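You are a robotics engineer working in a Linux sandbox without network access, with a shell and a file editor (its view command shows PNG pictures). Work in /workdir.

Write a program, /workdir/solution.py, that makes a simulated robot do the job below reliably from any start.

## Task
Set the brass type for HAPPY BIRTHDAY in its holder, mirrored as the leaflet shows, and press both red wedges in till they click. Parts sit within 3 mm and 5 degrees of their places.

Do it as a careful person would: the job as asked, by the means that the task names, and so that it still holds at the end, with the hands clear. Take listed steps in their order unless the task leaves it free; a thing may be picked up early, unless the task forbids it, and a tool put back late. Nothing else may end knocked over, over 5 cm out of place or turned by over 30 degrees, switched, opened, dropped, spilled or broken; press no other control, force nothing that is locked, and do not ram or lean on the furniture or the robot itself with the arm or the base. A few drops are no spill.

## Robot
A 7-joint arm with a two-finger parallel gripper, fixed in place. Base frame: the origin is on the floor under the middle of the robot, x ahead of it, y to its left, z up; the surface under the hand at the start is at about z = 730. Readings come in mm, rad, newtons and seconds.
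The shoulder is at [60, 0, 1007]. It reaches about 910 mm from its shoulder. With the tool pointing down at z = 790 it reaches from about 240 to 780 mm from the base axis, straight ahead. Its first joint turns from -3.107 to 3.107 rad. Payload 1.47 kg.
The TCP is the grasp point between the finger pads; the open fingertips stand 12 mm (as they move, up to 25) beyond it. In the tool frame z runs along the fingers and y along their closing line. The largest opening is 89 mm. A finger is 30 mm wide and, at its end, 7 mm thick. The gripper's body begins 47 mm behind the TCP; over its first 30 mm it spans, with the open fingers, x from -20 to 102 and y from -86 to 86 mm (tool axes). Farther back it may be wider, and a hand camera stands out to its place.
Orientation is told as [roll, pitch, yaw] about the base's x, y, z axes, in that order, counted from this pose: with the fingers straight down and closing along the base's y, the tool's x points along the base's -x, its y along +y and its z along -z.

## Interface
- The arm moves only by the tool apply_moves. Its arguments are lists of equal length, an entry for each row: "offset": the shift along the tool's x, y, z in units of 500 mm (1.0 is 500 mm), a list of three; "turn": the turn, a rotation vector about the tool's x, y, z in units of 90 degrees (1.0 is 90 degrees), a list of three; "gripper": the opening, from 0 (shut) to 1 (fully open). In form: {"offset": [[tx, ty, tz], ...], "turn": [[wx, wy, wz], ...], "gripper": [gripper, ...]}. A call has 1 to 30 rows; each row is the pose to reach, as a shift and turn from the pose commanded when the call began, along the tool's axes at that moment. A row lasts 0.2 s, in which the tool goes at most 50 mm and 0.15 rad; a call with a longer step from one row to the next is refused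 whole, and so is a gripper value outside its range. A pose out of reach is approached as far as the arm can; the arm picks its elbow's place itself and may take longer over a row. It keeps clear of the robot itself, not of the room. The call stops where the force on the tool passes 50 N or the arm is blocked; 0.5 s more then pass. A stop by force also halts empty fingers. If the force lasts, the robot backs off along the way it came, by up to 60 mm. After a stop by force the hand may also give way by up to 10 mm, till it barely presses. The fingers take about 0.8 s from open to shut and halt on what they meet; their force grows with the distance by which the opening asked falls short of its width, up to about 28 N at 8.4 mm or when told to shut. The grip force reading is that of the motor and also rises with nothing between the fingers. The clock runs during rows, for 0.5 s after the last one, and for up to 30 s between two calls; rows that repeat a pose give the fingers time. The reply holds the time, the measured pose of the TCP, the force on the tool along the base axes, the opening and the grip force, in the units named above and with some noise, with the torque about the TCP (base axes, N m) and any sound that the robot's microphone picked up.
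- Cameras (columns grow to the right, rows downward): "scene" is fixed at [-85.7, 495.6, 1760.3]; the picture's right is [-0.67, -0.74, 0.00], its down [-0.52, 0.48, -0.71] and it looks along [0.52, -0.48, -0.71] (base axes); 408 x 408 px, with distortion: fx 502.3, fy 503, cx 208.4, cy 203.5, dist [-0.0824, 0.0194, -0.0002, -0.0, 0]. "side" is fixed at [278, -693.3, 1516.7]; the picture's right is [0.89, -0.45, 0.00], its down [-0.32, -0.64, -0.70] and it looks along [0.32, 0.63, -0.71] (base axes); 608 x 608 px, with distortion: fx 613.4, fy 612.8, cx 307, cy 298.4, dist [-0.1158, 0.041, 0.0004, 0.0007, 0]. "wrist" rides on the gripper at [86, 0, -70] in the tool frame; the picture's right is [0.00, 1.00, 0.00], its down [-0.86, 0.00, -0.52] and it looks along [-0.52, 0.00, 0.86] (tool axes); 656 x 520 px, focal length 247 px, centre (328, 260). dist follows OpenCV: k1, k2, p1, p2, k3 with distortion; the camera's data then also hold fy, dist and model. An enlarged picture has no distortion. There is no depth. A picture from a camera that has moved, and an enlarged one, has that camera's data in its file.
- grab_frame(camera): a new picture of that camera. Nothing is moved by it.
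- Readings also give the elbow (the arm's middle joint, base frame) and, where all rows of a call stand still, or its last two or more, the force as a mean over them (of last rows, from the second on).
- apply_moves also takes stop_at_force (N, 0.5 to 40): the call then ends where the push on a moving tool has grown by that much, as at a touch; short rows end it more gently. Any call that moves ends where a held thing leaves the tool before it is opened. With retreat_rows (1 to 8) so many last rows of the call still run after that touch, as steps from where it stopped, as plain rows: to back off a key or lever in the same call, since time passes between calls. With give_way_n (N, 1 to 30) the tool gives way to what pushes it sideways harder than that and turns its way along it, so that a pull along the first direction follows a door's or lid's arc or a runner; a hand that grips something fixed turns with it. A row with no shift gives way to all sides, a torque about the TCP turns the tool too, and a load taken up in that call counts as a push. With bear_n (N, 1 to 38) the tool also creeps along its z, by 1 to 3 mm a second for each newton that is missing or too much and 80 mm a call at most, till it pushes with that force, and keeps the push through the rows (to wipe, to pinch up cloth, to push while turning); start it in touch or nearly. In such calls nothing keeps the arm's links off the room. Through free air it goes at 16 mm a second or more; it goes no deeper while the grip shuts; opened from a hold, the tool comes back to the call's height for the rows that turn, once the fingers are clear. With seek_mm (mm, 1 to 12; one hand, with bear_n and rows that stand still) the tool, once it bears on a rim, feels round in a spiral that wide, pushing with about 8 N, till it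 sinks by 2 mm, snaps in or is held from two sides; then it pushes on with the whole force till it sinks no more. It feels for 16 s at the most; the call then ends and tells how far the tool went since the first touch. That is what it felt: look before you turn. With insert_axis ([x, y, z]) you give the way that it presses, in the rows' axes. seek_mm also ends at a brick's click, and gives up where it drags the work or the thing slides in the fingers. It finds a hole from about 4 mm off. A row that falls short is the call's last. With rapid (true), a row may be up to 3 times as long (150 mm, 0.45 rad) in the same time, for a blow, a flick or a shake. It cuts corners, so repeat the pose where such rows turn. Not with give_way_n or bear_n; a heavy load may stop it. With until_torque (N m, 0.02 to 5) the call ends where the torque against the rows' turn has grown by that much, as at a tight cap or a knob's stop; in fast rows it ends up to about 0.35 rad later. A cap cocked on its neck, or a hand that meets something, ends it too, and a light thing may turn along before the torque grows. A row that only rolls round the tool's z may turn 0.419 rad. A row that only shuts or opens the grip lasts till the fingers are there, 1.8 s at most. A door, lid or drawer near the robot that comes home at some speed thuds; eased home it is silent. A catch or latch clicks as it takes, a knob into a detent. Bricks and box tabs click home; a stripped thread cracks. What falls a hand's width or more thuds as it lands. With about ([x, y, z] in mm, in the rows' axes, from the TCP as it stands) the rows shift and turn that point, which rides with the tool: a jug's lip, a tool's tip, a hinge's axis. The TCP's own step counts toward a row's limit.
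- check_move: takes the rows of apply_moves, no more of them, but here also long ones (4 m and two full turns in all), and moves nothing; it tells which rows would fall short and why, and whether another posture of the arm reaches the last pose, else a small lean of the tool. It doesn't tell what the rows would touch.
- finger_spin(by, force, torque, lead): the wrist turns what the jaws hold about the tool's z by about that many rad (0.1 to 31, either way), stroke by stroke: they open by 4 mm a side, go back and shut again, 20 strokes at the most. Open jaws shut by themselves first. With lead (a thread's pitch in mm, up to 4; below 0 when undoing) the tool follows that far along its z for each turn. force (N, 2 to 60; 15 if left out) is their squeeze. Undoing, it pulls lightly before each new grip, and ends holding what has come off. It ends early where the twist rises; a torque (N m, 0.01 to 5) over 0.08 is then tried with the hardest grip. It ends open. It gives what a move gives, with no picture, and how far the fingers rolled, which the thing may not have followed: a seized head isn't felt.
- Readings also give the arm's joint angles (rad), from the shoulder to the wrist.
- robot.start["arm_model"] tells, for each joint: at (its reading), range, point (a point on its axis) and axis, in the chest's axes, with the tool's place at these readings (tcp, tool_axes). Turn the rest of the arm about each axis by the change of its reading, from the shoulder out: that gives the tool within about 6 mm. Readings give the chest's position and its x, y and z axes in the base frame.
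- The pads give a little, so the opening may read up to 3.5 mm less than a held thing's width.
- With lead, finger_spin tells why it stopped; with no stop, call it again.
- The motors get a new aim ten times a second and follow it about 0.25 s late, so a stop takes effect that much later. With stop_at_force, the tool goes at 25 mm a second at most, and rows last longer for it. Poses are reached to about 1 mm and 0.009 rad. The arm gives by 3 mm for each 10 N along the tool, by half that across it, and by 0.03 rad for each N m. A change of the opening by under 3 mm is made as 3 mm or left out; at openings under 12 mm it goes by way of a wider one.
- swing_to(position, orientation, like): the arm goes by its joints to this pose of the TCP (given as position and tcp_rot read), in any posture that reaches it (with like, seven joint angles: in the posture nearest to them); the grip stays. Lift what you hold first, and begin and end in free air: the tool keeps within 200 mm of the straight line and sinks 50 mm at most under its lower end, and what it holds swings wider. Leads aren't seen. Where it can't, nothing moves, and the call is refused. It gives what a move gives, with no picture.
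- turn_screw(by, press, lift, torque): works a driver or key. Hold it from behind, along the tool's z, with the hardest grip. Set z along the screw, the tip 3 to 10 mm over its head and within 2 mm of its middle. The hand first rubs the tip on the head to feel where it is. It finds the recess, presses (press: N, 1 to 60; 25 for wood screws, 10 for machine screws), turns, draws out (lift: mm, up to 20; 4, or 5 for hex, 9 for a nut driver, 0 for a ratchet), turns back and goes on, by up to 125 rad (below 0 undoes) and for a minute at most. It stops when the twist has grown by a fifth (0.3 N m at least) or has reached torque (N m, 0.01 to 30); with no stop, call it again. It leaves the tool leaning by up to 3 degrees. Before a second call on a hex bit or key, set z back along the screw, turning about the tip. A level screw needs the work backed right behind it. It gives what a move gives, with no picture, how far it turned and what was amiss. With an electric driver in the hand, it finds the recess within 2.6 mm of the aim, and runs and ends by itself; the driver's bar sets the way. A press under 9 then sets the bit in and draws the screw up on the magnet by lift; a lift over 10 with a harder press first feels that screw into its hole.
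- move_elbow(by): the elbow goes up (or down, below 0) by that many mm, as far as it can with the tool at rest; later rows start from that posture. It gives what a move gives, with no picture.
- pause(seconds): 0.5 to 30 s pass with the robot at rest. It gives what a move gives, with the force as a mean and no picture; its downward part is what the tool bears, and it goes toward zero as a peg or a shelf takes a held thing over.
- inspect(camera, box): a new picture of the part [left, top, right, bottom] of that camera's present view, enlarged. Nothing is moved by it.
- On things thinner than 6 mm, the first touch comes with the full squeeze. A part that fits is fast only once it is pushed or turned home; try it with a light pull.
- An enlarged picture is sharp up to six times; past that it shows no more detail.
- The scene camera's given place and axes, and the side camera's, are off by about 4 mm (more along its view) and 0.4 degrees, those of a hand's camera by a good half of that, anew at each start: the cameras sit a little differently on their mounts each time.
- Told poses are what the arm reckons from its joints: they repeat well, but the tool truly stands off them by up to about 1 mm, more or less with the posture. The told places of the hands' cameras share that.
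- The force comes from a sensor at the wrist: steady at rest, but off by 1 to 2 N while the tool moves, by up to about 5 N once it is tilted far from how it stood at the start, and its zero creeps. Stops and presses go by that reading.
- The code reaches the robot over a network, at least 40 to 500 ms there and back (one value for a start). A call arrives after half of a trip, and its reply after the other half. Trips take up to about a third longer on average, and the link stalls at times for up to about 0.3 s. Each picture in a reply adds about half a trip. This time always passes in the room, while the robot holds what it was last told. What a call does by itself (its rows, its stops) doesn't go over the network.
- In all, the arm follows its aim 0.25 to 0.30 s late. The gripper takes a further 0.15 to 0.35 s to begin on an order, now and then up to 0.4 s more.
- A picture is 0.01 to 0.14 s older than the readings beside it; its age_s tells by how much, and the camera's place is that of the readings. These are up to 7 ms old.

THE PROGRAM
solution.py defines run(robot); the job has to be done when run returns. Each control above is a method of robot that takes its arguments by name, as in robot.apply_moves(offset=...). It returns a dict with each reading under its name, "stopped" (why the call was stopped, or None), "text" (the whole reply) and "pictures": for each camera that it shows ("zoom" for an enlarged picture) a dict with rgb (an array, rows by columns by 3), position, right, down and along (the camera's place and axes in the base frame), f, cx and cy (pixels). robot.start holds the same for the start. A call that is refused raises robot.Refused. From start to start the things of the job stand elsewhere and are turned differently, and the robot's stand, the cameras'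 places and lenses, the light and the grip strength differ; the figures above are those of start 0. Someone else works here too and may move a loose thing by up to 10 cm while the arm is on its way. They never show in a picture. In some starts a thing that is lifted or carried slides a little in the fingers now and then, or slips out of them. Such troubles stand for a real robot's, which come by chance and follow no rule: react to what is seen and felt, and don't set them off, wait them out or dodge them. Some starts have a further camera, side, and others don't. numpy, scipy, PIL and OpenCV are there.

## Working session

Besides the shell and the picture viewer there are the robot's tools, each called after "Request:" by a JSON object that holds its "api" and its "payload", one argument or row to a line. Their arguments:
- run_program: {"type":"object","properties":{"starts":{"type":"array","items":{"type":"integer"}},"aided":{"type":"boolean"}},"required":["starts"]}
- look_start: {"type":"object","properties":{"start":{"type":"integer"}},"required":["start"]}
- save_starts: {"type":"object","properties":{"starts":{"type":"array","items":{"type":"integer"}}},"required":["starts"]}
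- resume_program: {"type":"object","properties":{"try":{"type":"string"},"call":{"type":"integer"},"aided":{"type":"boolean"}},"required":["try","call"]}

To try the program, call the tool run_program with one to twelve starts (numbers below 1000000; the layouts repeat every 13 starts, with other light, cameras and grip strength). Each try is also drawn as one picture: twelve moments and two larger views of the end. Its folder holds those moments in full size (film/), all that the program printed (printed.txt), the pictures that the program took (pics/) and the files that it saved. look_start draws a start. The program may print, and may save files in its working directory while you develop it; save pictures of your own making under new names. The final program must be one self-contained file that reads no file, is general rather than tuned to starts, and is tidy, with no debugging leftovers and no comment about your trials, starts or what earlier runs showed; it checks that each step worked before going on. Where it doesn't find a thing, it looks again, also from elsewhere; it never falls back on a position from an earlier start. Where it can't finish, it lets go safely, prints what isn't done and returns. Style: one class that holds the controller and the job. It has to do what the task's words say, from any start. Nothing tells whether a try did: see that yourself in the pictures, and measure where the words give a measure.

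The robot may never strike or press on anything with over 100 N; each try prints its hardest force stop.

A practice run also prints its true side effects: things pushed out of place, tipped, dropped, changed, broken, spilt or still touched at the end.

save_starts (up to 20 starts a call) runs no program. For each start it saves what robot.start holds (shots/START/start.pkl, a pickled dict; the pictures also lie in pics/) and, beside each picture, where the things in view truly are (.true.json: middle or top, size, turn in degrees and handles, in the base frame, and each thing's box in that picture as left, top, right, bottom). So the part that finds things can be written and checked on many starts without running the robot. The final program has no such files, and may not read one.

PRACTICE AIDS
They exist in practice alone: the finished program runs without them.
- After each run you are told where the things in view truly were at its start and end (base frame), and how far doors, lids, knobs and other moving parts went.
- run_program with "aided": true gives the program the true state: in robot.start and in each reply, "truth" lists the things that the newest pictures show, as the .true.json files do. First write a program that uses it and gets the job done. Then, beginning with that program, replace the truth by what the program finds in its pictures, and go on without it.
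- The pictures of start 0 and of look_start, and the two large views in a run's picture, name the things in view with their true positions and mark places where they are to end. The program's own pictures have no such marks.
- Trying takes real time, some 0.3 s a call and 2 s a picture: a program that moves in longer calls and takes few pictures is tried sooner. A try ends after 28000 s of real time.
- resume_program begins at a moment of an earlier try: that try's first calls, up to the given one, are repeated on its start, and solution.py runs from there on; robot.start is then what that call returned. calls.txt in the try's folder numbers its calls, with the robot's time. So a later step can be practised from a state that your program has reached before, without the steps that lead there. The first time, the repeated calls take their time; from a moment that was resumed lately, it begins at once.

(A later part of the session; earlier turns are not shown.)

Request:
{"api": "run_program", "payload": {
  "starts": [0,1,41,50001,4,5,6,7,8,9,10,12]
}}

```text
start 0: the program crashed; ended at 22 s after 23 calls; force stops 0; side effects: none; picture: runs/011_start0/film.png
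truly, at the start (base frame, mm): star type middle [511.0, -305.0, 751.0], turned 174.0 degrees; letter h type middle [672.0, 153.0, 751.0], turned 13.0 degrees; letter a type middle [522.0, -403.0, 751.0], turned 10.0 degrees; letter p type middle [764.0, -278.0, 739.0], turned 179.0 degrees; letter p type middle [574.0, 122.0, 751.0], turned -154.0 degrees; letter y type middle [528.0, 181.0, 751.0], turned -58.0 degrees; star type middle [609.0, -431.0, 751.0], turned 118.0 degrees; letter b type middle [735.0, 70.0, 751.0], turned -28.0 degrees; letter i type middle [733.0, -321.0, 751.0], turned 138.0 degrees; letter r type middle [580.0, -343.0, 751.0], turned -27.0 degrees; letter t type middle [599.0, 63.0, 751.0], turned 137.0 degrees; letter h type middle [507.0, 94.0, 751.0], turned -127.0 degrees; letter d type middle [759.0, 168.0, 746.0], turned 131.0 degrees; letter a type middle [690.0, -284.0, 751.0], turned 80.0 degrees; letter y type middle [643.0, -251.0, 751.0], turned -55.0 degrees; locking wedge middle [610.0, 12.0, 746.0], turned -93.0 degrees
truly, at the end (base frame, mm): star type middle [511.0, -305.0, 751.0], turned 174.0 degrees; letter h type middle [672.0, 153.0, 751.0], turned 13.0 degrees; letter a type middle [522.0, -403.0, 751.0], turned 10.0 degrees; letter p type middle [764.0, -278.0, 739.0], turned 179.0 degrees; letter p type middle [574.0, 122.0, 751.0], turned -154.0 degrees; letter y type middle [528.0, 181.0, 751.0], turned -58.0 degrees; star type middle [609.0, -431.0, 751.0], turned 118.0 degrees; letter b type middle [735.0, 70.0, 751.0], turned -28.0 degrees; letter i type middle [733.0, -321.0, 751.0], turned 138.0 degrees; letter r type middle [580.0, -343.0, 751.0], turned -27.0 degrees; letter t type middle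 [599.0, 63.0, 751.0], turned 137.0 degrees; letter h type middle [507.0, 94.0, 751.0], turned -127.0 degrees; letter d type middle [759.0, 168.0, 746.0], turned 131.0 degrees; letter a type middle [690.0, -284.0, 751.0], turned 80.0 degrees; letter y type middle [643.0, -251.0, 751.0], turned -55.0 degrees; locking wedge middle [610.0, 12.0, 746.0], turned -93.0 degrees
board 622.5 -100.0
Traceback (most recent call last):
  File "solution.py", line 68, in run
    eye([cx + dv, cy + du, z], ori(180, t)); c = pic(tag='survey0')
    ~~~^^^^^^^^^^^^^^^^^^^^^^^^^^^^^^^^^^^^
  File "solution.py", line 66, in eye
    def eye(e, R): at(np.array(e) - R @ [86, 0, -70], R)
                   ~~^^^^^^^^^^^^^^^^^^^^^^^^^^^^^^^^^^^
  File "solution.py", line 48, in at
    b.last = swing(b, p, R, [az, 0.2, 0, 1.8, 0, 1.0, 0]); settle()
             ~~~~~^^^^^^^^^^^^^^^^^^^^^^^^^^^^^^^^^^^^^^^
  File "solution.py", line 37, in swing
    o = b.r.swing_to(position=list(map(float,p)), orientation=rpy(R), **kw); b.p = np.array(p, float); b.R = R; return o
Refused: it found no way there; nothing moved

start 1: the program crashed; ended at 15 s after 14 calls; force stops 0; side effects: none; picture: runs/011_start1/film.png
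truly, at the start (base frame, mm): star type middle [511.0, 50.0, 751.0], turned -55.0 degrees; letter h type middle [502.0, 471.0, 751.0], turned -78.0 degrees; letter a type middle [637.0, -204.0, 741.0], turned -125.0 degrees; letter p type middle [653.0, -33.0, 751.0], turned -137.0 degrees; letter p type middle [473.0, 378.0, 743.0], turned 86.0 degrees; letter y type middle [512.0, 335.0, 751.0], turned -9.0 degrees; star type middle [602.0, -160.0, 751.0], turned 27.0 degrees; letter b type middle [629.0, 315.0, 751.0], turned 43.0 degrees; letter i type middle [612.0, -8.0, 751.0], turned 158.0 degrees; letter r type middle [503.0, 198.0, 751.0], turned -45.0 degrees; letter t type middle [565.0, 341.0, 751.0], turned -3.0 degrees; letter h type middle [560.0, 406.0, 751.0], turned -115.0 degrees; letter d type middle [562.0, 450.0, 751.0], turned 94.0 degrees; letter a type middle [737.0, -4.0, 751.0], turned 42.0 degrees; letter y type middle [738.0, -68.0, 751.0], turned -179.0 degrees; locking wedge middle [737.0, 292.0, 746.0], turned 4.0 degrees
truly, at the end (base frame, mm): star type middle [511.0, 50.0, 751.0], turned -55.0 degrees; letter h type middle [502.0, 471.0, 751.0], turned -78.0 degrees; letter a type middle [637.0, -204.0, 741.0], turned -125.0 degrees; letter p type middle [653.0, -33.0, 751.0], turned -137.0 degrees; letter p type middle [473.0, 378.0, 743.0], turned 86.0 degrees; letter y type middle [512.0, 335.0, 751.0], turned -9.0 degrees; star type middle [602.0, -160.0, 751.0], turned 27.0 degrees; letter b type middle [629.0, 315.0, 751.0], turned 43.0 degrees; letter i type middle [612.0, -8.0, 751.0], turned 158.0 degrees; letter r type middle [503.0, 198.0, 751.0], turned -45.0 degrees; letter t type middle [565.0, 341.0,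 751.0], turned -3.0 degrees; letter h type middle [560.0, 406.0, 751.0], turned -115.0 degrees; letter d type middle [562.0, 450.0, 751.0], turned 94.0 degrees; letter a type middle [737.0, -4.0, 751.0], turned 42.0 degrees; letter y type middle [738.0, -68.0, 751.0], turned -179.0 degrees; locking wedge middle [737.0, 292.0, 746.0], turned 4.0 degrees
board 622.5 150.0
Traceback (most recent call last):
  File "solution.py", line 68, in run
    eye([cx + dv, cy + du, z], ori(180, t)); c = pic(tag='survey0')
    ~~~^^^^^^^^^^^^^^^^^^^^^^^^^^^^^^^^^^^^
  File "solution.py", line 66, in eye
    def eye(e, R): at(np.array(e) - R @ [86, 0, -70], R)
                   ~~^^^^^^^^^^^^^^^^^^^^^^^^^^^^^^^^^^^
  File "solution.py", line 48, in at
    b.last = swing(b, p, R, [az, 0.2, 0, 1.8, 0, 1.0, 0]); settle()
             ~~~~~^^^^^^^^^^^^^^^^^^^^^^^^^^^^^^^^^^^^^^^
  File "solution.py", line 37, in swing
    o = b.r.swing_to(position=list(map(float,p)), orientation=rpy(R), **kw); b.p = np.array(p, float); b.R = R; return o
Refused: it found no way there; nothing moved

start 41: the program crashed; ended at 24 s after 23 calls; force stops 0; side effects: none; picture: runs/011_start41/film.png
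truly, at the start (base frame, mm): star type middle [705.0, -157.0, 751.0], turned -65.0 degrees; letter h type middle [637.0, 442.0, 751.0], turned -60.0 degrees; letter a type middle [520.0, 40.0, 741.0], turned 22.0 degrees; letter p type middle [644.0, 313.0, 751.0], turned -48.0 degrees; letter p type middle [745.0, 497.0, 739.0], turned -89.0 degrees; letter y type middle [550.0, 417.0, 751.0], turned -58.0 degrees; star type middle [559.0, -155.0, 751.0], turned 81.0 degrees; letter b type middle [723.0, 358.0, 751.0], turned 165.0 degrees; letter i type middle [706.0, -22.0, 751.0], turned -102.0 degrees; letter r type middle [549.0, 287.0, 751.0], turned -126.0 degrees; letter t type middle [784.0, 312.0, 751.0], turned 89.0 degrees; letter h type middle [788.0, 466.0, 751.0], turned -36.0 degrees; letter d type middle [562.0, 167.0, 751.0], turned 100.0 degrees; letter a type middle [772.0, -17.0, 751.0], turned 15.0 degrees; letter y type middle [647.0, -69.0, 751.0], turned 62.0 degrees; locking wedge middle [630.0, -13.0, 746.0], turned -87.0 degrees
truly, at the end (base frame, mm): star type middle [705.0, -157.0, 751.0], turned -65.0 degrees; letter h type middle [637.0, 442.0, 751.0], turned -60.0 degrees; letter a type middle [520.0, 40.0, 741.0], turned 22.0 degrees; letter p type middle [644.0, 313.0, 751.0], turned -48.0 degrees; letter p type middle [745.0, 497.0, 739.0], turned -89.0 degrees; letter y type middle [550.0, 417.0, 751.0], turned -58.0 degrees; star type middle [559.0, -155.0, 751.0], turned 81.0 degrees; letter b type middle [723.0, 358.0, 751.0], turned 165.0 degrees; letter i type middle [706.0, -22.0, 751.0], turned -102.0 degrees; letter r type middle [549.0, 287.0, 751.0], turned -126.0 degrees; letter t type middle [784.0,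 312.0, 751.0], turned 89.0 degrees; letter h type middle [788.0, 466.0, 751.0], turned -36.0 degrees; letter d type middle [562.0, 167.0, 751.0], turned 100.0 degrees; letter a type middle [772.0, -17.0, 751.0], turned 15.0 degrees; letter y type middle [647.0, -69.0, 751.0], turned 62.0 degrees; locking wedge middle [630.0, -13.0, 746.0], turned -87.0 degrees
board 670.0 150.0
Traceback (most recent call last):
  File "solution.py", line 68, in run
    eye([cx + dv, cy + du, z], ori(180, t)); c = pic(tag='survey0')
    ~~~^^^^^^^^^^^^^^^^^^^^^^^^^^^^^^^^^^^^
  File "solution.py", line 66, in eye
    def eye(e, R): at(np.array(e) - R @ [86, 0, -70], R)
                   ~~^^^^^^^^^^^^^^^^^^^^^^^^^^^^^^^^^^^
  File "solution.py", line 48, in at
    b.last = swing(b, p, R, [az, 0.2, 0, 1.8, 0, 1.0, 0]); settle()
             ~~~~~^^^^^^^^^^^^^^^^^^^^^^^^^^^^^^^^^^^^^^^
  File "solution.py", line 37, in swing
    o = b.r.swing_to(position=list(map(float,p)), orientation=rpy(R), **kw); b.p = np.array(p, float); b.R = R; return o
Refused: it found no way there; nothing moved

start 50001: the program crashed; ended at 17 s after 14 calls; force stops 0; side effects: none; picture: runs/011_start50001/film.png
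truly, at the start (base frame, mm): star type middle [470.0, -44.0, 743.0], turned -106.0 degrees; letter h type middle [466.0, 76.0, 743.0], turned 94.0 degrees; letter a type middle [604.0, -215.0, 741.0], turned -33.0 degrees; letter p type middle [629.0, -72.0, 751.0], turned 105.0 degrees; letter p type middle [580.0, 402.0, 751.0], turned 156.0 degrees; letter y type middle [505.0, 334.0, 751.0], turned 165.0 degrees; star type middle [567.0, -110.0, 751.0], turned 180.0 degrees; letter b type middle [660.0, 278.0, 751.0], turned -173.0 degrees; letter i type middle [737.0, -9.0, 751.0], turned -149.0 degrees; letter r type middle [684.0, -105.0, 751.0], turned 36.0 degrees; letter t type middle [707.0, 346.0, 751.0], turned -50.0 degrees; letter h type middle [510.0, 170.0, 751.0], turned -97.0 degrees; letter d type middle [563.0, 451.0, 751.0], turned -96.0 degrees; letter a type middle [675.0, -19.0, 751.0], turned -125.0 degrees; letter y type middle [580.0, -49.0, 751.0], turned -51.0 degrees; locking wedge middle [742.0, 277.0, 746.0], turned -32.0 degrees
truly, at the end (base frame, mm): star type middle [470.0, -44.0, 743.0], turned -106.0 degrees; letter h type middle [466.0, 76.0, 743.0], turned 94.0 degrees; letter a type middle [604.0, -215.0, 741.0], turned -33.0 degrees; letter p type middle [629.0, -72.0, 751.0], turned 105.0 degrees; letter p type middle [580.0, 402.0, 751.0], turned 156.0 degrees; letter y type middle [505.0, 334.0, 751.0], turned 165.0 degrees; star type middle [567.0, -110.0, 751.0], turned 180.0 degrees; letter b type middle [660.0, 278.0, 751.0], turned -173.0 degrees; letter i type middle [737.0, -9.0, 751.0], turned -149.0 degrees; letter r type middle [684.0, -105.0, 751.0], turned 36.0 degrees; letter t type middle [707.0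, 346.0, 751.0], turned -50.0 degrees; letter h type middle [510.0, 170.0, 751.0], turned -97.0 degrees; letter d type middle [563.0, 451.0, 751.0], turned -96.0 degrees; letter a type middle [675.0, -19.0, 751.0], turned -125.0 degrees; letter y type middle [580.0, -49.0, 751.0], turned -51.0 degrees; locking wedge middle [742.0, 277.0, 746.0], turned -32.0 degrees
board 622.5 147.5
Traceback (most recent call last):
  File "solution.py", line 68, in run
    eye([cx + dv, cy + du, z], ori(180, t)); c = pic(tag='survey0')
    ~~~^^^^^^^^^^^^^^^^^^^^^^^^^^^^^^^^^^^^
  File "solution.py", line 66, in eye
    def eye(e, R): at(np.array(e) - R @ [86, 0, -70], R)
                   ~~^^^^^^^^^^^^^^^^^^^^^^^^^^^^^^^^^^^
  File "solution.py", line 48, in at
    b.last = swing(b, p, R, [az, 0.2, 0, 1.8, 0, 1.0, 0]); settle()
             ~~~~~^^^^^^^^^^^^^^^^^^^^^^^^^^^^^^^^^^^^^^^
  File "solution.py", line 37, in swing
    o = b.r.swing_to(position=list(map(float,p)), orientation=rpy(R), **kw); b.p = np.array(p, float); b.R = R; return o
Refused: it found no way there; nothing moved

start 4: the program crashed; ended at 29 s after 23 calls; force stops 0; side effects: none; picture: runs/011_start4/film.png
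truly, at the start (base frame, mm): star type middle [482.0, -119.0, 747.0], turned -49.0 degrees; letter h type middle [498.0, 174.0, 751.0], turned -164.0 degrees; letter a type middle [481.0, 1.0, 746.0], turned -53.0 degrees; letter p type middle [655.0, -148.0, 751.0], turned 80.0 degrees; letter p type middle [621.0, 257.0, 751.0], turned -86.0 degrees; letter y type middle [758.0, 287.0, 746.0], turned 114.0 degrees; star type middle [542.0, -249.0, 751.0], turned -89.0 degrees; letter b type middle [606.0, 130.0, 751.0], turned -124.0 degrees; letter i type middle [605.0, -173.0, 751.0], turned 162.0 degrees; letter r type middle [472.0, -242.0, 740.0], turned -148.0 degrees; letter t type middle [652.0, 134.0, 751.0], turned 74.0 degrees; letter h type middle [737.0, 232.0, 751.0], turned 74.0 degrees; letter d type middle [561.0, 307.0, 751.0], turned 113.0 degrees; letter a type middle [611.0, -133.0, 751.0], turned 180.0 degrees; letter y type middle [678.0, -222.0, 751.0], turned -146.0 degrees; locking wedge middle [700.0, 149.0, 746.0], turned 112.0 degrees
truly, at the end (base frame, mm): star type middle [482.0, -119.0, 747.0], turned -49.0 degrees; letter h type middle [498.0, 174.0, 751.0], turned -164.0 degrees; letter a type middle [481.0, 1.0, 746.0], turned -53.0 degrees; letter p type middle [655.0, -148.0, 751.0], turned 80.0 degrees; letter p type middle [621.0, 257.0, 751.0], turned -86.0 degrees; letter y type middle [758.0, 287.0, 746.0], turned 114.0 degrees; star type middle [542.0, -249.0, 751.0], turned -89.0 degrees; letter b type middle [606.0, 130.0, 751.0], turned -124.0 degrees; letter i type middle [605.0, -173.0, 751.0], turned 162.0 degrees; letter r type middle [472.0, -242.0, 740.0], turned -148.0 degrees; letter t type middle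 [652.0, 134.0, 751.0], turned 74.0 degrees; letter h type middle [737.0, 232.0, 751.0], turned 74.0 degrees; letter d type middle [561.0, 307.0, 751.0], turned 113.0 degrees; letter a type middle [611.0, -133.0, 751.0], turned 180.0 degrees; letter y type middle [678.0, -222.0, 751.0], turned -146.0 degrees; locking wedge middle [700.0, 149.0, 746.0], turned 112.0 degrees
board 622.5 5.0
Traceback (most recent call last):
  File "solution.py", line 68, in run
    eye([cx + dv, cy + du, z], ori(180, t)); c = pic(tag='survey0')
    ~~~^^^^^^^^^^^^^^^^^^^^^^^^^^^^^^^^^^^^
  File "solution.py", line 66, in eye
    def eye(e, R): at(np.array(e) - R @ [86, 0, -70], R)
                   ~~^^^^^^^^^^^^^^^^^^^^^^^^^^^^^^^^^^^
  File "solution.py", line 48, in at
    b.last = swing(b, p, R, [az, 0.2, 0, 1.8, 0, 1.0, 0]); settle()
             ~~~~~^^^^^^^^^^^^^^^^^^^^^^^^^^^^^^^^^^^^^^^
  File "solution.py", line 37, in swing
    o = b.r.swing_to(position=list(map(float,p)), orientation=rpy(R), **kw); b.p = np.array(p, float); b.R = R; return o
Refused: it found no way there; nothing moved

start 5: the program crashed; ended at 36 s after 32 calls; force stops 0; side effects: none; picture: runs/011_start5/film.png
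truly, at the start (base frame, mm): star type middle [501.0, -215.0, 751.0], turned -13.0 degrees; letter h type middle [512.0, 301.0, 751.0], turned -80.0 degrees; letter a type middle [571.0, -229.0, 751.0], turned -68.0 degrees; letter p type middle [637.0, -65.0, 751.0], turned 172.0 degrees; letter p type middle [566.0, 410.0, 751.0], turned -87.0 degrees; letter y type middle [469.0, 404.0, 743.0], turned 112.0 degrees; star type middle [516.0, -168.0, 751.0], turned -79.0 degrees; letter b type middle [743.0, 315.0, 751.0], turned 148.0 degrees; letter i type middle [708.0, -70.0, 751.0], turned 95.0 degrees; letter r type middle [768.0, -178.0, 743.0], turned -97.0 degrees; letter t type middle [665.0, 220.0, 751.0], turned -140.0 degrees; letter h type middle [724.0, 417.0, 751.0], turned 74.0 degrees; letter d type middle [646.0, 447.0, 740.0], turned -171.0 degrees; letter a type middle [585.0, -40.0, 751.0], turned 106.0 degrees; letter y type middle [568.0, -88.0, 751.0], turned 157.0 degrees; locking wedge middle [709.0, 252.0, 746.0], turned 86.0 degrees
truly, at the end (base frame, mm): star type middle [501.0, -215.0, 751.0], turned -13.0 degrees; letter h type middle [512.0, 301.0, 751.0], turned -80.0 degrees; letter a type middle [571.0, -229.0, 751.0], turned -68.0 degrees; letter p type middle [637.0, -65.0, 751.0], turned 172.0 degrees; letter p type middle [566.0, 410.0, 751.0], turned -87.0 degrees; letter y type middle [469.0, 404.0, 743.0], turned 112.0 degrees; star type middle [516.0, -168.0, 751.0], turned -79.0 degrees; letter b type middle [743.0, 315.0, 751.0], turned 148.0 degrees; letter i type middle [708.0, -70.0, 751.0], turned 95.0 degrees; letter r type middle [768.0, -178.0, 743.0], turned -97.0 degrees; letter t type middle [665.0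, 220.0, 751.0], turned -140.0 degrees; letter h type middle [724.0, 417.0, 751.0], turned 74.0 degrees; letter d type middle [646.0, 447.0, 740.0], turned -171.0 degrees; letter a type middle [585.0, -40.0, 751.0], turned 106.0 degrees; letter y type middle [568.0, -88.0, 751.0], turned 157.0 degrees; locking wedge middle [709.0, 252.0, 746.0], turned 86.0 degrees
board 620.0 97.5
Traceback (most recent call last):
  File "solution.py", line 68, in run
    eye([cx + dv, cy + du, z], ori(180, t)); c = pic(tag='survey0')
    ~~~^^^^^^^^^^^^^^^^^^^^^^^^^^^^^^^^^^^^
  File "solution.py", line 66, in eye
    def eye(e, R): at(np.array(e) - R @ [86, 0, -70], R)
                   ~~^^^^^^^^^^^^^^^^^^^^^^^^^^^^^^^^^^^
  File "solution.py", line 48, in at
    b.last = swing(b, p, R, [az, 0.2, 0, 1.8, 0, 1.0, 0]); settle()
             ~~~~~^^^^^^^^^^^^^^^^^^^^^^^^^^^^^^^^^^^^^^^
  File "solution.py", line 37, in swing
    o = b.r.swing_to(position=list(map(float,p)), orientation=rpy(R), **kw); b.p = np.array(p, float); b.R = R; return o
Refused: it found no way there; nothing moved

start 6: the program crashed; ended at 27 s after 32 calls; force stops 0; side effects: none; picture: runs/011_start6/film.png
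truly, at the start (base frame, mm): star type middle [626.0, -159.0, 751.0], turned 81.0 degrees; letter h type middle [463.0, 103.0, 740.0], turned 17.0 degrees; letter a type middle [554.0, -224.0, 751.0], turned 10.0 degrees; letter p type middle [586.0, -37.0, 751.0], turned 5.0 degrees; letter p type middle [710.0, 354.0, 751.0], turned -71.0 degrees; letter y type middle [668.0, 392.0, 751.0], turned 13.0 degrees; star type middle [567.0, -139.0, 751.0], turned -48.0 degrees; letter b type middle [700.0, 315.0, 751.0], turned -92.0 degrees; letter i type middle [655.0, -73.0, 751.0], turned -140.0 degrees; letter r type middle [488.0, -244.0, 742.0], turned -103.0 degrees; letter t type middle [578.0, 237.0, 751.0], turned 178.0 degrees; letter h type middle [578.0, 401.0, 751.0], turned 27.0 degrees; letter d type middle [504.0, 201.0, 751.0], turned 7.0 degrees; letter a type middle [762.0, 244.0, 741.0], turned -178.0 degrees; letter y type middle [764.0, -71.0, 740.0], turned 122.0 degrees; locking wedge middle [626.0, 273.0, 746.0], turned -13.0 degrees
truly, at the end (base frame, mm): star type middle [626.0, -159.0, 751.0], turned 81.0 degrees; letter h type middle [463.0, 103.0, 740.0], turned 17.0 degrees; letter a type middle [554.0, -224.0, 751.0], turned 10.0 degrees; letter p type middle [586.0, -37.0, 751.0], turned 5.0 degrees; letter p type middle [710.0, 354.0, 751.0], turned -71.0 degrees; letter y type middle [668.0, 392.0, 751.0], turned 13.0 degrees; star type middle [567.0, -139.0, 751.0], turned -48.0 degrees; letter b type middle [700.0, 315.0, 751.0], turned -92.0 degrees; letter i type middle [655.0, -73.0, 751.0], turned -140.0 degrees; letter r type middle [488.0, -244.0, 742.0], turned -103.0 degrees; letter t type middle [578.0, 237.0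, 751.0], turned 178.0 degrees; letter h type middle [578.0, 401.0, 751.0], turned 27.0 degrees; letter d type middle [504.0, 201.0, 751.0], turned 7.0 degrees; letter a type middle [762.0, 244.0, 741.0], turned -178.0 degrees; letter y type middle [764.0, -71.0, 740.0], turned 122.0 degrees; locking wedge middle [626.0, 273.0, 746.0], turned -13.0 degrees
board 625.0 97.5
Traceback (most recent call last):
  File "solution.py", line 68, in run
    eye([cx + dv, cy + du, z], ori(180, t)); c = pic(tag='survey0')
    ~~~^^^^^^^^^^^^^^^^^^^^^^^^^^^^^^^^^^^^
  File "solution.py", line 66, in eye
    def eye(e, R): at(np.array(e) - R @ [86, 0, -70], R)
                   ~~^^^^^^^^^^^^^^^^^^^^^^^^^^^^^^^^^^^
  File "solution.py", line 48, in at
    b.last = swing(b, p, R, [az, 0.2, 0, 1.8, 0, 1.0, 0]); settle()
             ~~~~~^^^^^^^^^^^^^^^^^^^^^^^^^^^^^^^^^^^^^^^
  File "solution.py", line 37, in swing
    o = b.r.swing_to(position=list(map(float,p)), orientation=rpy(R), **kw); b.p = np.array(p, float); b.R = R; return o
Refused: it found no way there; nothing moved

start 7: the program crashed; ended at 26 s after 23 calls; force stops 0; side effects: none; picture: runs/011_start7/film.png
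truly, at the start (base frame, mm): star type middle [602.0, -273.0, 751.0], turned -165.0 degrees; letter h type middle [474.0, 97.0, 740.0], turned -102.0 degrees; letter a type middle [480.0, -225.0, 746.0], turned -80.0 degrees; letter p type middle [731.0, -174.0, 751.0], turned 178.0 degrees; letter p type middle [484.0, 199.0, 747.0], turned -62.0 degrees; letter y type middle [609.0, 388.0, 746.0], turned 178.0 degrees; star type middle [507.0, -316.0, 743.0], turned 178.0 degrees; letter b type middle [705.0, 253.0, 751.0], turned -148.0 degrees; letter i type middle [581.0, -109.0, 751.0], turned -179.0 degrees; letter r type middle [529.0, -166.0, 751.0], turned -100.0 degrees; letter t type middle [664.0, 263.0, 751.0], turned 23.0 degrees; letter h type middle [534.0, 225.0, 751.0], turned 21.0 degrees; letter d type middle [650.0, 360.0, 751.0], turned -111.0 degrees; letter a type middle [671.0, -170.0, 751.0], turned 100.0 degrees; letter y type middle [718.0, -99.0, 751.0], turned -141.0 degrees; locking wedge middle [657.0, -83.0, 746.0], turned 4.0 degrees
truly, at the end (base frame, mm): star type middle [602.0, -273.0, 751.0], turned -165.0 degrees; letter h type middle [474.0, 97.0, 740.0], turned -102.0 degrees; letter a type middle [480.0, -225.0, 746.0], turned -80.0 degrees; letter p type middle [731.0, -174.0, 751.0], turned 178.0 degrees; letter p type middle [484.0, 199.0, 747.0], turned -62.0 degrees; letter y type middle [609.0, 388.0, 746.0], turned 178.0 degrees; star type middle [507.0, -316.0, 743.0], turned 178.0 degrees; letter b type middle [705.0, 253.0, 751.0], turned -148.0 degrees; letter i type middle [581.0, -109.0, 751.0], turned -179.0 degrees; letter r type middle [529.0, -166.0, 751.0], turned -100.0 degrees; letter t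 type middle [664.0, 263.0, 751.0], turned 23.0 degrees; letter h type middle [534.0, 225.0, 751.0], turned 21.0 degrees; letter d type middle [650.0, 360.0, 751.0], turned -111.0 degrees; letter a type middle [671.0, -170.0, 751.0], turned 100.0 degrees; letter y type middle [718.0, -99.0, 751.0], turned -141.0 degrees; locking wedge middle [657.0, -83.0, 746.0], turned 4.0 degrees
board 622.5 47.5
Traceback (most recent call last):
  File "solution.py", line 68, in run
    eye([cx + dv, cy + du, z], ori(180, t)); c = pic(tag='survey0')
    ~~~^^^^^^^^^^^^^^^^^^^^^^^^^^^^^^^^^^^^
  File "solution.py", line 66, in eye
    def eye(e, R): at(np.array(e) - R @ [86, 0, -70], R)
                   ~~^^^^^^^^^^^^^^^^^^^^^^^^^^^^^^^^^^^
  File "solution.py", line 48, in at
    b.last = swing(b, p, R, [az, 0.2, 0, 1.8, 0, 1.0, 0]); settle()
             ~~~~~^^^^^^^^^^^^^^^^^^^^^^^^^^^^^^^^^^^^^^^
  File "solution.py", line 37, in swing
    o = b.r.swing_to(position=list(map(float,p)), orientation=rpy(R), **kw); b.p = np.array(p, float); b.R = R; return o
Refused: it found no way there; nothing moved

start 8: the program crashed; ended at 21 s after 23 calls; force stops 0; side effects: none; picture: runs/011_start8/film.png
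truly, at the start (base frame, mm): star type middle [532.0, 148.0, 746.0], turned -86.0 degrees; letter h type middle [560.0, 285.0, 751.0], turned -20.0 degrees; letter a type middle [670.0, -166.0, 751.0], turned -67.0 degrees; letter p type middle [665.0, -36.0, 751.0], turned 79.0 degrees; letter p type middle [556.0, 194.0, 751.0], turned 144.0 degrees; letter y type middle [582.0, 392.0, 751.0], turned -19.0 degrees; star type middle [530.0, 85.0, 746.0], turned -59.0 degrees; letter b type middle [746.0, 326.0, 751.0], turned 3.0 degrees; letter i type middle [783.0, -60.0, 751.0], turned 119.0 degrees; letter r type middle [532.0, -144.0, 746.0], turned -135.0 degrees; letter t type middle [638.0, 306.0, 751.0], turned 13.0 degrees; letter h type middle [592.0, 474.0, 751.0], turned 35.0 degrees; letter d type middle [677.0, 482.0, 748.0], turned 147.0 degrees; letter a type middle [702.0, 22.0, 751.0], turned 9.0 degrees; letter y type middle [617.0, -23.0, 751.0], turned 178.0 degrees; locking wedge middle [652.0, 7.0, 746.0], turned 16.0 degrees
truly, at the end (base frame, mm): star type middle [532.0, 148.0, 746.0], turned -86.0 degrees; letter h type middle [560.0, 285.0, 751.0], turned -20.0 degrees; letter a type middle [670.0, -166.0, 751.0], turned -67.0 degrees; letter p type middle [665.0, -36.0, 751.0], turned 79.0 degrees; letter p type middle [556.0, 194.0, 751.0], turned 144.0 degrees; letter y type middle [582.0, 392.0, 751.0], turned -19.0 degrees; star type middle [530.0, 85.0, 746.0], turned -59.0 degrees; letter b type middle [746.0, 326.0, 751.0], turned 3.0 degrees; letter i type middle [783.0, -60.0, 751.0], turned 119.0 degrees; letter r type middle [532.0, -144.0, 746.0], turned -135.0 degrees; letter t type middle [638.0, 306.0, 751.0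], turned 13.0 degrees; letter h type middle [592.0, 474.0, 751.0], turned 35.0 degrees; letter d type middle [677.0, 482.0, 748.0], turned 147.0 degrees; letter a type middle [702.0, 22.0, 751.0], turned 9.0 degrees; letter y type middle [617.0, -23.0, 751.0], turned 178.0 degrees; locking wedge middle [652.0, 7.0, 746.0], turned 16.0 degrees
board 672.5 150.0
Traceback (most recent call last):
  File "solution.py", line 68, in run
    eye([cx + dv, cy + du, z], ori(180, t)); c = pic(tag='survey0')
    ~~~^^^^^^^^^^^^^^^^^^^^^^^^^^^^^^^^^^^^
  File "solution.py", line 66, in eye
    def eye(e, R): at(np.array(e) - R @ [86, 0, -70], R)
                   ~~^^^^^^^^^^^^^^^^^^^^^^^^^^^^^^^^^^^
  File "solution.py", line 48, in at
    b.last = swing(b, p, R, [az, 0.2, 0, 1.8, 0, 1.0, 0]); settle()
             ~~~~~^^^^^^^^^^^^^^^^^^^^^^^^^^^^^^^^^^^^^^^
  File "solution.py", line 37, in swing
    o = b.r.swing_to(position=list(map(float,p)), orientation=rpy(R), **kw); b.p = np.array(p, float); b.R = R; return o
Refused: it found no way there; nothing moved

start 9: the program crashed; ended at 24 s after 23 calls; force stops 0; side effects: none; picture: runs/011_start9/film.png
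truly, at the start (base frame, mm): star type middle [718.0, -208.0, 751.0], turned 46.0 degrees; letter h type middle [628.0, 327.0, 751.0], turned 171.0 degrees; letter a type middle [561.0, -268.0, 751.0], turned -41.0 degrees; letter p type middle [678.0, -90.0, 751.0], turned 25.0 degrees; letter p type middle [498.0, 124.0, 751.0], turned 48.0 degrees; letter y type middle [620.0, 371.0, 751.0], turned -1.0 degrees; star type middle [510.0, -201.0, 751.0], turned 50.0 degrees; letter b type middle [569.0, 206.0, 751.0], turned 178.0 degrees; letter i type middle [660.0, -166.0, 751.0], turned -25.0 degrees; letter r type middle [510.0, -98.0, 751.0], turned 11.0 degrees; letter t type middle [732.0, 213.0, 751.0], turned -26.0 degrees; letter h type middle [509.0, 58.0, 751.0], turned -57.0 degrees; letter d type middle [739.0, 271.0, 751.0], turned -173.0 degrees; letter a type middle [713.0, -136.0, 751.0], turned -146.0 degrees; letter y type middle [585.0, -142.0, 751.0], turned 0.0 degrees; locking wedge middle [657.0, 160.0, 746.0], turned -93.0 degrees
truly, at the end (base frame, mm): star type middle [718.0, -208.0, 751.0], turned 46.0 degrees; letter h type middle [628.0, 327.0, 751.0], turned 171.0 degrees; letter a type middle [561.0, -268.0, 751.0], turned -41.0 degrees; letter p type middle [678.0, -90.0, 751.0], turned 25.0 degrees; letter p type middle [498.0, 124.0, 751.0], turned 48.0 degrees; letter y type middle [620.0, 371.0, 751.0], turned -1.0 degrees; star type middle [510.0, -201.0, 751.0], turned 50.0 degrees; letter b type middle [569.0, 206.0, 751.0], turned 178.0 degrees; letter i type middle [660.0, -166.0, 751.0], turned -25.0 degrees; letter r type middle [510.0, -98.0, 751.0], turned 11.0 degrees; letter t type middle [732.0, 213.0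, 751.0], turned -26.0 degrees; letter h type middle [509.0, 58.0, 751.0], turned -57.0 degrees; letter d type middle [739.0, 271.0, 751.0], turned -173.0 degrees; letter a type middle [713.0, -136.0, 751.0], turned -146.0 degrees; letter y type middle [585.0, -142.0, 751.0], turned 0.0 degrees; locking wedge middle [657.0, 160.0, 746.0], turned -93.0 degrees
board 622.5 45.0
Traceback (most recent call last):
  File "solution.py", line 68, in run
    eye([cx + dv, cy + du, z], ori(180, t)); c = pic(tag='survey0')
    ~~~^^^^^^^^^^^^^^^^^^^^^^^^^^^^^^^^^^^^
  File "solution.py", line 66, in eye
    def eye(e, R): at(np.array(e) - R @ [86, 0, -70], R)
                   ~~^^^^^^^^^^^^^^^^^^^^^^^^^^^^^^^^^^^
  File "solution.py", line 48, in at
    b.last = swing(b, p, R, [az, 0.2, 0, 1.8, 0, 1.0, 0]); settle()
             ~~~~~^^^^^^^^^^^^^^^^^^^^^^^^^^^^^^^^^^^^^^^
  File "solution.py", line 37, in swing
    o = b.r.swing_to(position=list(map(float,p)), orientation=rpy(R), **kw); b.p = np.array(p, float); b.R = R; return o
Refused: it found no way there; nothing moved

start 10: the program crashed; ended at 25 s after 32 calls; force stops 0; side effects: none; picture: runs/011_start10/film.png
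truly, at the start (base frame, mm): star type middle [499.0, -149.0, 751.0], turned 104.0 degrees; letter h type middle [534.0, 367.0, 751.0], turned -125.0 degrees; letter a type middle [589.0, -224.0, 751.0], turned 132.0 degrees; letter p type middle [635.0, -30.0, 751.0], turned -110.0 degrees; letter p type middle [508.0, 175.0, 751.0], turned -63.0 degrees; letter y type middle [732.0, 450.0, 743.0], turned 168.0 degrees; star type middle [695.0, -145.0, 751.0], turned 88.0 degrees; letter b type middle [700.0, 315.0, 751.0], turned -92.0 degrees; letter i type middle [693.0, -29.0, 751.0], turned 89.0 degrees; letter r type middle [519.0, -66.0, 751.0], turned -6.0 degrees; letter t type middle [690.0, 269.0, 751.0], turned 107.0 degrees; letter h type middle [639.0, 456.0, 740.0], turned 70.0 degrees; letter d type middle [670.0, 453.0, 740.0], turned -85.0 degrees; letter a type middle [716.0, -82.0, 751.0], turned 117.0 degrees; letter y type middle [620.0, -125.0, 751.0], turned 5.0 degrees; locking wedge middle [613.0, 273.0, 746.0], turned 31.0 degrees
truly, at the end (base frame, mm): star type middle [499.0, -149.0, 751.0], turned 104.0 degrees; letter h type middle [534.0, 367.0, 751.0], turned -125.0 degrees; letter a type middle [589.0, -224.0, 751.0], turned 132.0 degrees; letter p type middle [635.0, -30.0, 751.0], turned -110.0 degrees; letter p type middle [508.0, 175.0, 751.0], turned -63.0 degrees; letter y type middle [732.0, 450.0, 743.0], turned 168.0 degrees; star type middle [695.0, -145.0, 751.0], turned 88.0 degrees; letter b type middle [700.0, 315.0, 751.0], turned -92.0 degrees; letter i type middle [693.0, -29.0, 751.0], turned 89.0 degrees; letter r type middle [519.0, -66.0, 751.0], turned -6.0 degrees; letter t type middle [690.0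, 269.0, 751.0], turned 107.0 degrees; letter h type middle [639.0, 456.0, 740.0], turned 70.0 degrees; letter d type middle [670.0, 453.0, 740.0], turned -85.0 degrees; letter a type middle [716.0, -82.0, 751.0], turned 117.0 degrees; letter y type middle [620.0, -125.0, 751.0], turned 5.0 degrees; locking wedge middle [613.0, 273.0, 746.0], turned 31.0 degrees
board 622.5 95.0
Traceback (most recent call last):
  File "solution.py", line 68, in run
    eye([cx + dv, cy + du, z], ori(180, t)); c = pic(tag='survey0')
    ~~~^^^^^^^^^^^^^^^^^^^^^^^^^^^^^^^^^^^^
  File "solution.py", line 66, in eye
    def eye(e, R): at(np.array(e) - R @ [86, 0, -70], R)
                   ~~^^^^^^^^^^^^^^^^^^^^^^^^^^^^^^^^^^^
  File "solution.py", line 48, in at
    b.last = swing(b, p, R, [az, 0.2, 0, 1.8, 0, 1.0, 0]); settle()
             ~~~~~^^^^^^^^^^^^^^^^^^^^^^^^^^^^^^^^^^^^^^^
  File "solution.py", line 37, in swing
    o = b.r.swing_to(position=list(map(float,p)), orientation=rpy(R), **kw); b.p = np.array(p, float); b.R = R; return o
Refused: it found no way there; nothing moved

start 12: the program crashed; ended at 21 s after 23 calls; force stops 0; side effects: none; picture: runs/011_start12/film.png
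truly, at the start (base frame, mm): star type middle [766.0, -255.0, 743.0], turned -97.0 degrees; letter h type middle [498.0, 253.0, 751.0], turned 126.0 degrees; letter a type middle [566.0, -270.0, 751.0], turned -116.0 degrees; letter p type middle [624.0, -77.0, 751.0], turned 95.0 degrees; letter p type middle [584.0, 386.0, 747.0], turned 28.0 degrees; letter y type middle [511.0, 151.0, 751.0], turned -147.0 degrees; star type middle [512.0, -91.0, 751.0], turned -23.0 degrees; letter b type middle [655.0, 223.0, 751.0], turned 94.0 degrees; letter i type middle [757.0, -133.0, 736.0], turned 180.0 degrees; letter r type middle [476.0, -227.0, 740.0], turned 47.0 degrees; letter t type middle [736.0, 170.0, 751.0], turned -147.0 degrees; letter h type middle [531.0, 361.0, 751.0], turned -1.0 degrees; letter d type middle [715.0, 331.0, 751.0], turned -117.0 degrees; letter a type middle [610.0, 205.0, 751.0], turned 40.0 degrees; letter y type middle [620.0, -175.0, 751.0], turned 5.0 degrees; locking wedge middle [755.0, -78.0, 737.0], turned 2.0 degrees
truly, at the end (base frame, mm): star type middle [766.0, -255.0, 743.0], turned -97.0 degrees; letter h type middle [498.0, 253.0, 751.0], turned 126.0 degrees; letter a type middle [566.0, -270.0, 751.0], turned -116.0 degrees; letter p type middle [624.0, -77.0, 751.0], turned 95.0 degrees; letter p type middle [584.0, 386.0, 747.0], turned 28.0 degrees; letter y type middle [511.0, 151.0, 751.0], turned -147.0 degrees; star type middle [512.0, -91.0, 751.0], turned -23.0 degrees; letter b type middle [655.0, 223.0, 751.0], turned 94.0 degrees; letter i type middle [757.0, -133.0, 736.0], turned 180.0 degrees; letter r type middle [476.0, -227.0, 740.0], turned 47.0 degrees; letter t type middle [736.0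, 170.0, 751.0], turned -147.0 degrees; letter h type middle [531.0, 361.0, 751.0], turned -1.0 degrees; letter d type middle [715.0, 331.0, 751.0], turned -117.0 degrees; letter a type middle [610.0, 205.0, 751.0], turned 40.0 degrees; letter y type middle [620.0, -175.0, 751.0], turned 5.0 degrees; locking wedge middle [755.0, -78.0, 737.0], turned 2.0 degrees
board 627.5 50.0
Traceback (most recent call last):
  File "solution.py", line 68, in run
    eye([cx + dv, cy + du, z], ori(180, t)); c = pic(tag='survey0')
    ~~~^^^^^^^^^^^^^^^^^^^^^^^^^^^^^^^^^^^^
  File "solution.py", line 66, in eye
    def eye(e, R): at(np.array(e) - R @ [86, 0, -70], R)
                   ~~^^^^^^^^^^^^^^^^^^^^^^^^^^^^^^^^^^^
  File "solution.py", line 48, in at
    b.last = swing(b, p, R, [az, 0.2, 0, 1.8, 0, 1.0, 0]); settle()
             ~~~~~^^^^^^^^^^^^^^^^^^^^^^^^^^^^^^^^^^^^^^^
  File "solution.py", line 37, in swing
    o = b.r.swing_to(position=list(map(float,p)), orientation=rpy(R), **kw); b.p = np.array(p, float); b.R = R; return o
Refused: it found no way there; nothing moved
```

Request:
{"api": "run_program", "payload": {
  "starts": [11,13]
}}

```text
start 11: the program crashed; ended at 22 s after 23 calls; force stops 0; side effects: none; picture: runs/012_start11/film.png
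truly, at the start (base frame, mm): star type middle [483.0, -36.0, 747.0], turned 42.0 degrees; letter h type middle [480.0, 32.0, 745.0], turned 87.0 degrees; letter a type middle [473.0, -196.0, 741.0], turned 157.0 degrees; letter p type middle [707.0, -191.0, 751.0], turned 96.0 degrees; letter p type middle [511.0, 172.0, 751.0], turned 104.0 degrees; letter y type middle [693.0, 323.0, 751.0], turned 5.0 degrees; star type middle [686.0, -350.0, 746.0], turned 60.0 degrees; letter b type middle [738.0, 192.0, 751.0], turned -179.0 degrees; letter i type middle [624.0, -152.0, 751.0], turned 99.0 degrees; letter r type middle [607.0, -321.0, 751.0], turned 22.0 degrees; letter t type middle [759.0, 108.0, 739.0], turned 0.0 degrees; letter h type middle [502.0, 319.0, 751.0], turned -138.0 degrees; letter d type middle [772.0, 289.0, 743.0], turned 92.0 degrees; letter a type middle [666.0, -161.0, 751.0], turned 96.0 degrees; letter y type middle [620.0, -225.0, 751.0], turned 5.0 degrees; locking wedge middle [688.0, 185.0, 746.0], turned -67.0 degrees
truly, at the end (base frame, mm): star type middle [483.0, -36.0, 747.0], turned 42.0 degrees; letter h type middle [480.0, 32.0, 745.0], turned 87.0 degrees; letter a type middle [473.0, -196.0, 741.0], turned 157.0 degrees; letter p type middle [707.0, -191.0, 751.0], turned 96.0 degrees; letter p type middle [511.0, 172.0, 751.0], turned 104.0 degrees; letter y type middle [693.0, 323.0, 751.0], turned 5.0 degrees; star type middle [686.0, -350.0, 746.0], turned 60.0 degrees; letter b type middle [738.0, 192.0, 751.0], turned -179.0 degrees; letter i type middle [624.0, -152.0, 751.0], turned 99.0 degrees; letter r type middle [607.0, -321.0, 751.0], turned 22.0 degrees; letter t type middle [759.0, 108.0, 739.0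], turned 0.0 degrees; letter h type middle [502.0, 319.0, 751.0], turned -138.0 degrees; letter d type middle [772.0, 289.0, 743.0], turned 92.0 degrees; letter a type middle [666.0, -161.0, 751.0], turned 96.0 degrees; letter y type middle [620.0, -225.0, 751.0], turned 5.0 degrees; locking wedge middle [688.0, 185.0, 746.0], turned -67.0 degrees
board 622.5 0.0
Traceback (most recent call last):
  File "solution.py", line 68, in run
    eye([cx + dv, cy + du, z], ori(180, t)); c = pic(tag='survey0')
    ~~~^^^^^^^^^^^^^^^^^^^^^^^^^^^^^^^^^^^^
  File "solution.py", line 66, in eye
    def eye(e, R): at(np.array(e) - R @ [86, 0, -70], R)
                   ~~^^^^^^^^^^^^^^^^^^^^^^^^^^^^^^^^^^^
  File "solution.py", line 48, in at
    b.last = swing(b, p, R, [az, 0.2, 0, 1.8, 0, 1.0, 0]); settle()
             ~~~~~^^^^^^^^^^^^^^^^^^^^^^^^^^^^^^^^^^^^^^^
  File "solution.py", line 37, in swing
    o = b.r.swing_to(position=list(map(float,p)), orientation=rpy(R), **kw); b.p = np.array(p, float); b.R = R; return o
Refused: it found no way there; nothing moved

start 13: the program crashed; ended at 28 s after 23 calls; force stops 0; side effects: none; picture: runs/012_start13/film.png
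truly, at the start (base frame, mm): star type middle [511.0, -305.0, 751.0], turned 174.0 degrees; letter h type middle [672.0, 153.0, 751.0], turned 13.0 degrees; letter a type middle [522.0, -403.0, 751.0], turned 10.0 degrees; letter p type middle [764.0, -278.0, 739.0], turned 179.0 degrees; letter p type middle [574.0, 122.0, 751.0], turned -154.0 degrees; letter y type middle [528.0, 181.0, 751.0], turned -58.0 degrees; star type middle [609.0, -431.0, 751.0], turned 118.0 degrees; letter b type middle [735.0, 70.0, 751.0], turned -28.0 degrees; letter i type middle [733.0, -321.0, 751.0], turned 138.0 degrees; letter r type middle [580.0, -343.0, 751.0], turned -27.0 degrees; letter t type middle [599.0, 63.0, 751.0], turned 137.0 degrees; letter h type middle [507.0, 94.0, 751.0], turned -127.0 degrees; letter d type middle [759.0, 168.0, 746.0], turned 131.0 degrees; letter a type middle [690.0, -284.0, 751.0], turned 80.0 degrees; letter y type middle [643.0, -251.0, 751.0], turned -55.0 degrees; locking wedge middle [610.0, 12.0, 746.0], turned -93.0 degrees
truly, at the end (base frame, mm): star type middle [511.0, -305.0, 751.0], turned 174.0 degrees; letter h type middle [672.0, 153.0, 751.0], turned 13.0 degrees; letter a type middle [522.0, -403.0, 751.0], turned 10.0 degrees; letter p type middle [764.0, -278.0, 739.0], turned 179.0 degrees; letter p type middle [574.0, 122.0, 751.0], turned -154.0 degrees; letter y type middle [528.0, 181.0, 751.0], turned -58.0 degrees; star type middle [609.0, -431.0, 751.0], turned 118.0 degrees; letter b type middle [735.0, 70.0, 751.0], turned -28.0 degrees; letter i type middle [733.0, -321.0, 751.0], turned 138.0 degrees; letter r type middle [580.0, -343.0, 751.0], turned -27.0 degrees; letter t type middle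 [599.0, 63.0, 751.0], turned 137.0 degrees; letter h type middle [507.0, 94.0, 751.0], turned -127.0 degrees; letter d type middle [759.0, 168.0, 746.0], turned 131.0 degrees; letter a type middle [690.0, -284.0, 751.0], turned 80.0 degrees; letter y type middle [643.0, -251.0, 751.0], turned -55.0 degrees; locking wedge middle [610.0, 12.0, 746.0], turned -93.0 degrees
board 622.5 -100.0
Traceback (most recent call last):
  File "solution.py", line 68, in run
    eye([cx + dv, cy + du, z], ori(180, t)); c = pic(tag='survey0')
    ~~~^^^^^^^^^^^^^^^^^^^^^^^^^^^^^^^^^^^^
  File "solution.py", line 66, in eye
    def eye(e, R): at(np.array(e) - R @ [86, 0, -70], R)
                   ~~^^^^^^^^^^^^^^^^^^^^^^^^^^^^^^^^^^^
  File "solution.py", line 48, in at
    b.last = swing(b, p, R, [az, 0.2, 0, 1.8, 0, 1.0, 0]); settle()
             ~~~~~^^^^^^^^^^^^^^^^^^^^^^^^^^^^^^^^^^^^^^^
  File "solution.py", line 37, in swing
    o = b.r.swing_to(position=list(map(float,p)), orientation=rpy(R), **kw); b.p = np.array(p, float); b.R = R; return o
Refused: it found no way there; nothing moved
```

```bash
cd /workdir; ls runs
```

```text
002_start1
003_start0
004_start0
005_start0
007_start0
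008_start0
009_start0
010_start0
010_start41
011_start0
011_start1
011_start10
011_start12
011_start4
011_start41
011_start5
011_start50001
011_start6
011_start7
011_start8
011_start9
012_start11
012_start13
```

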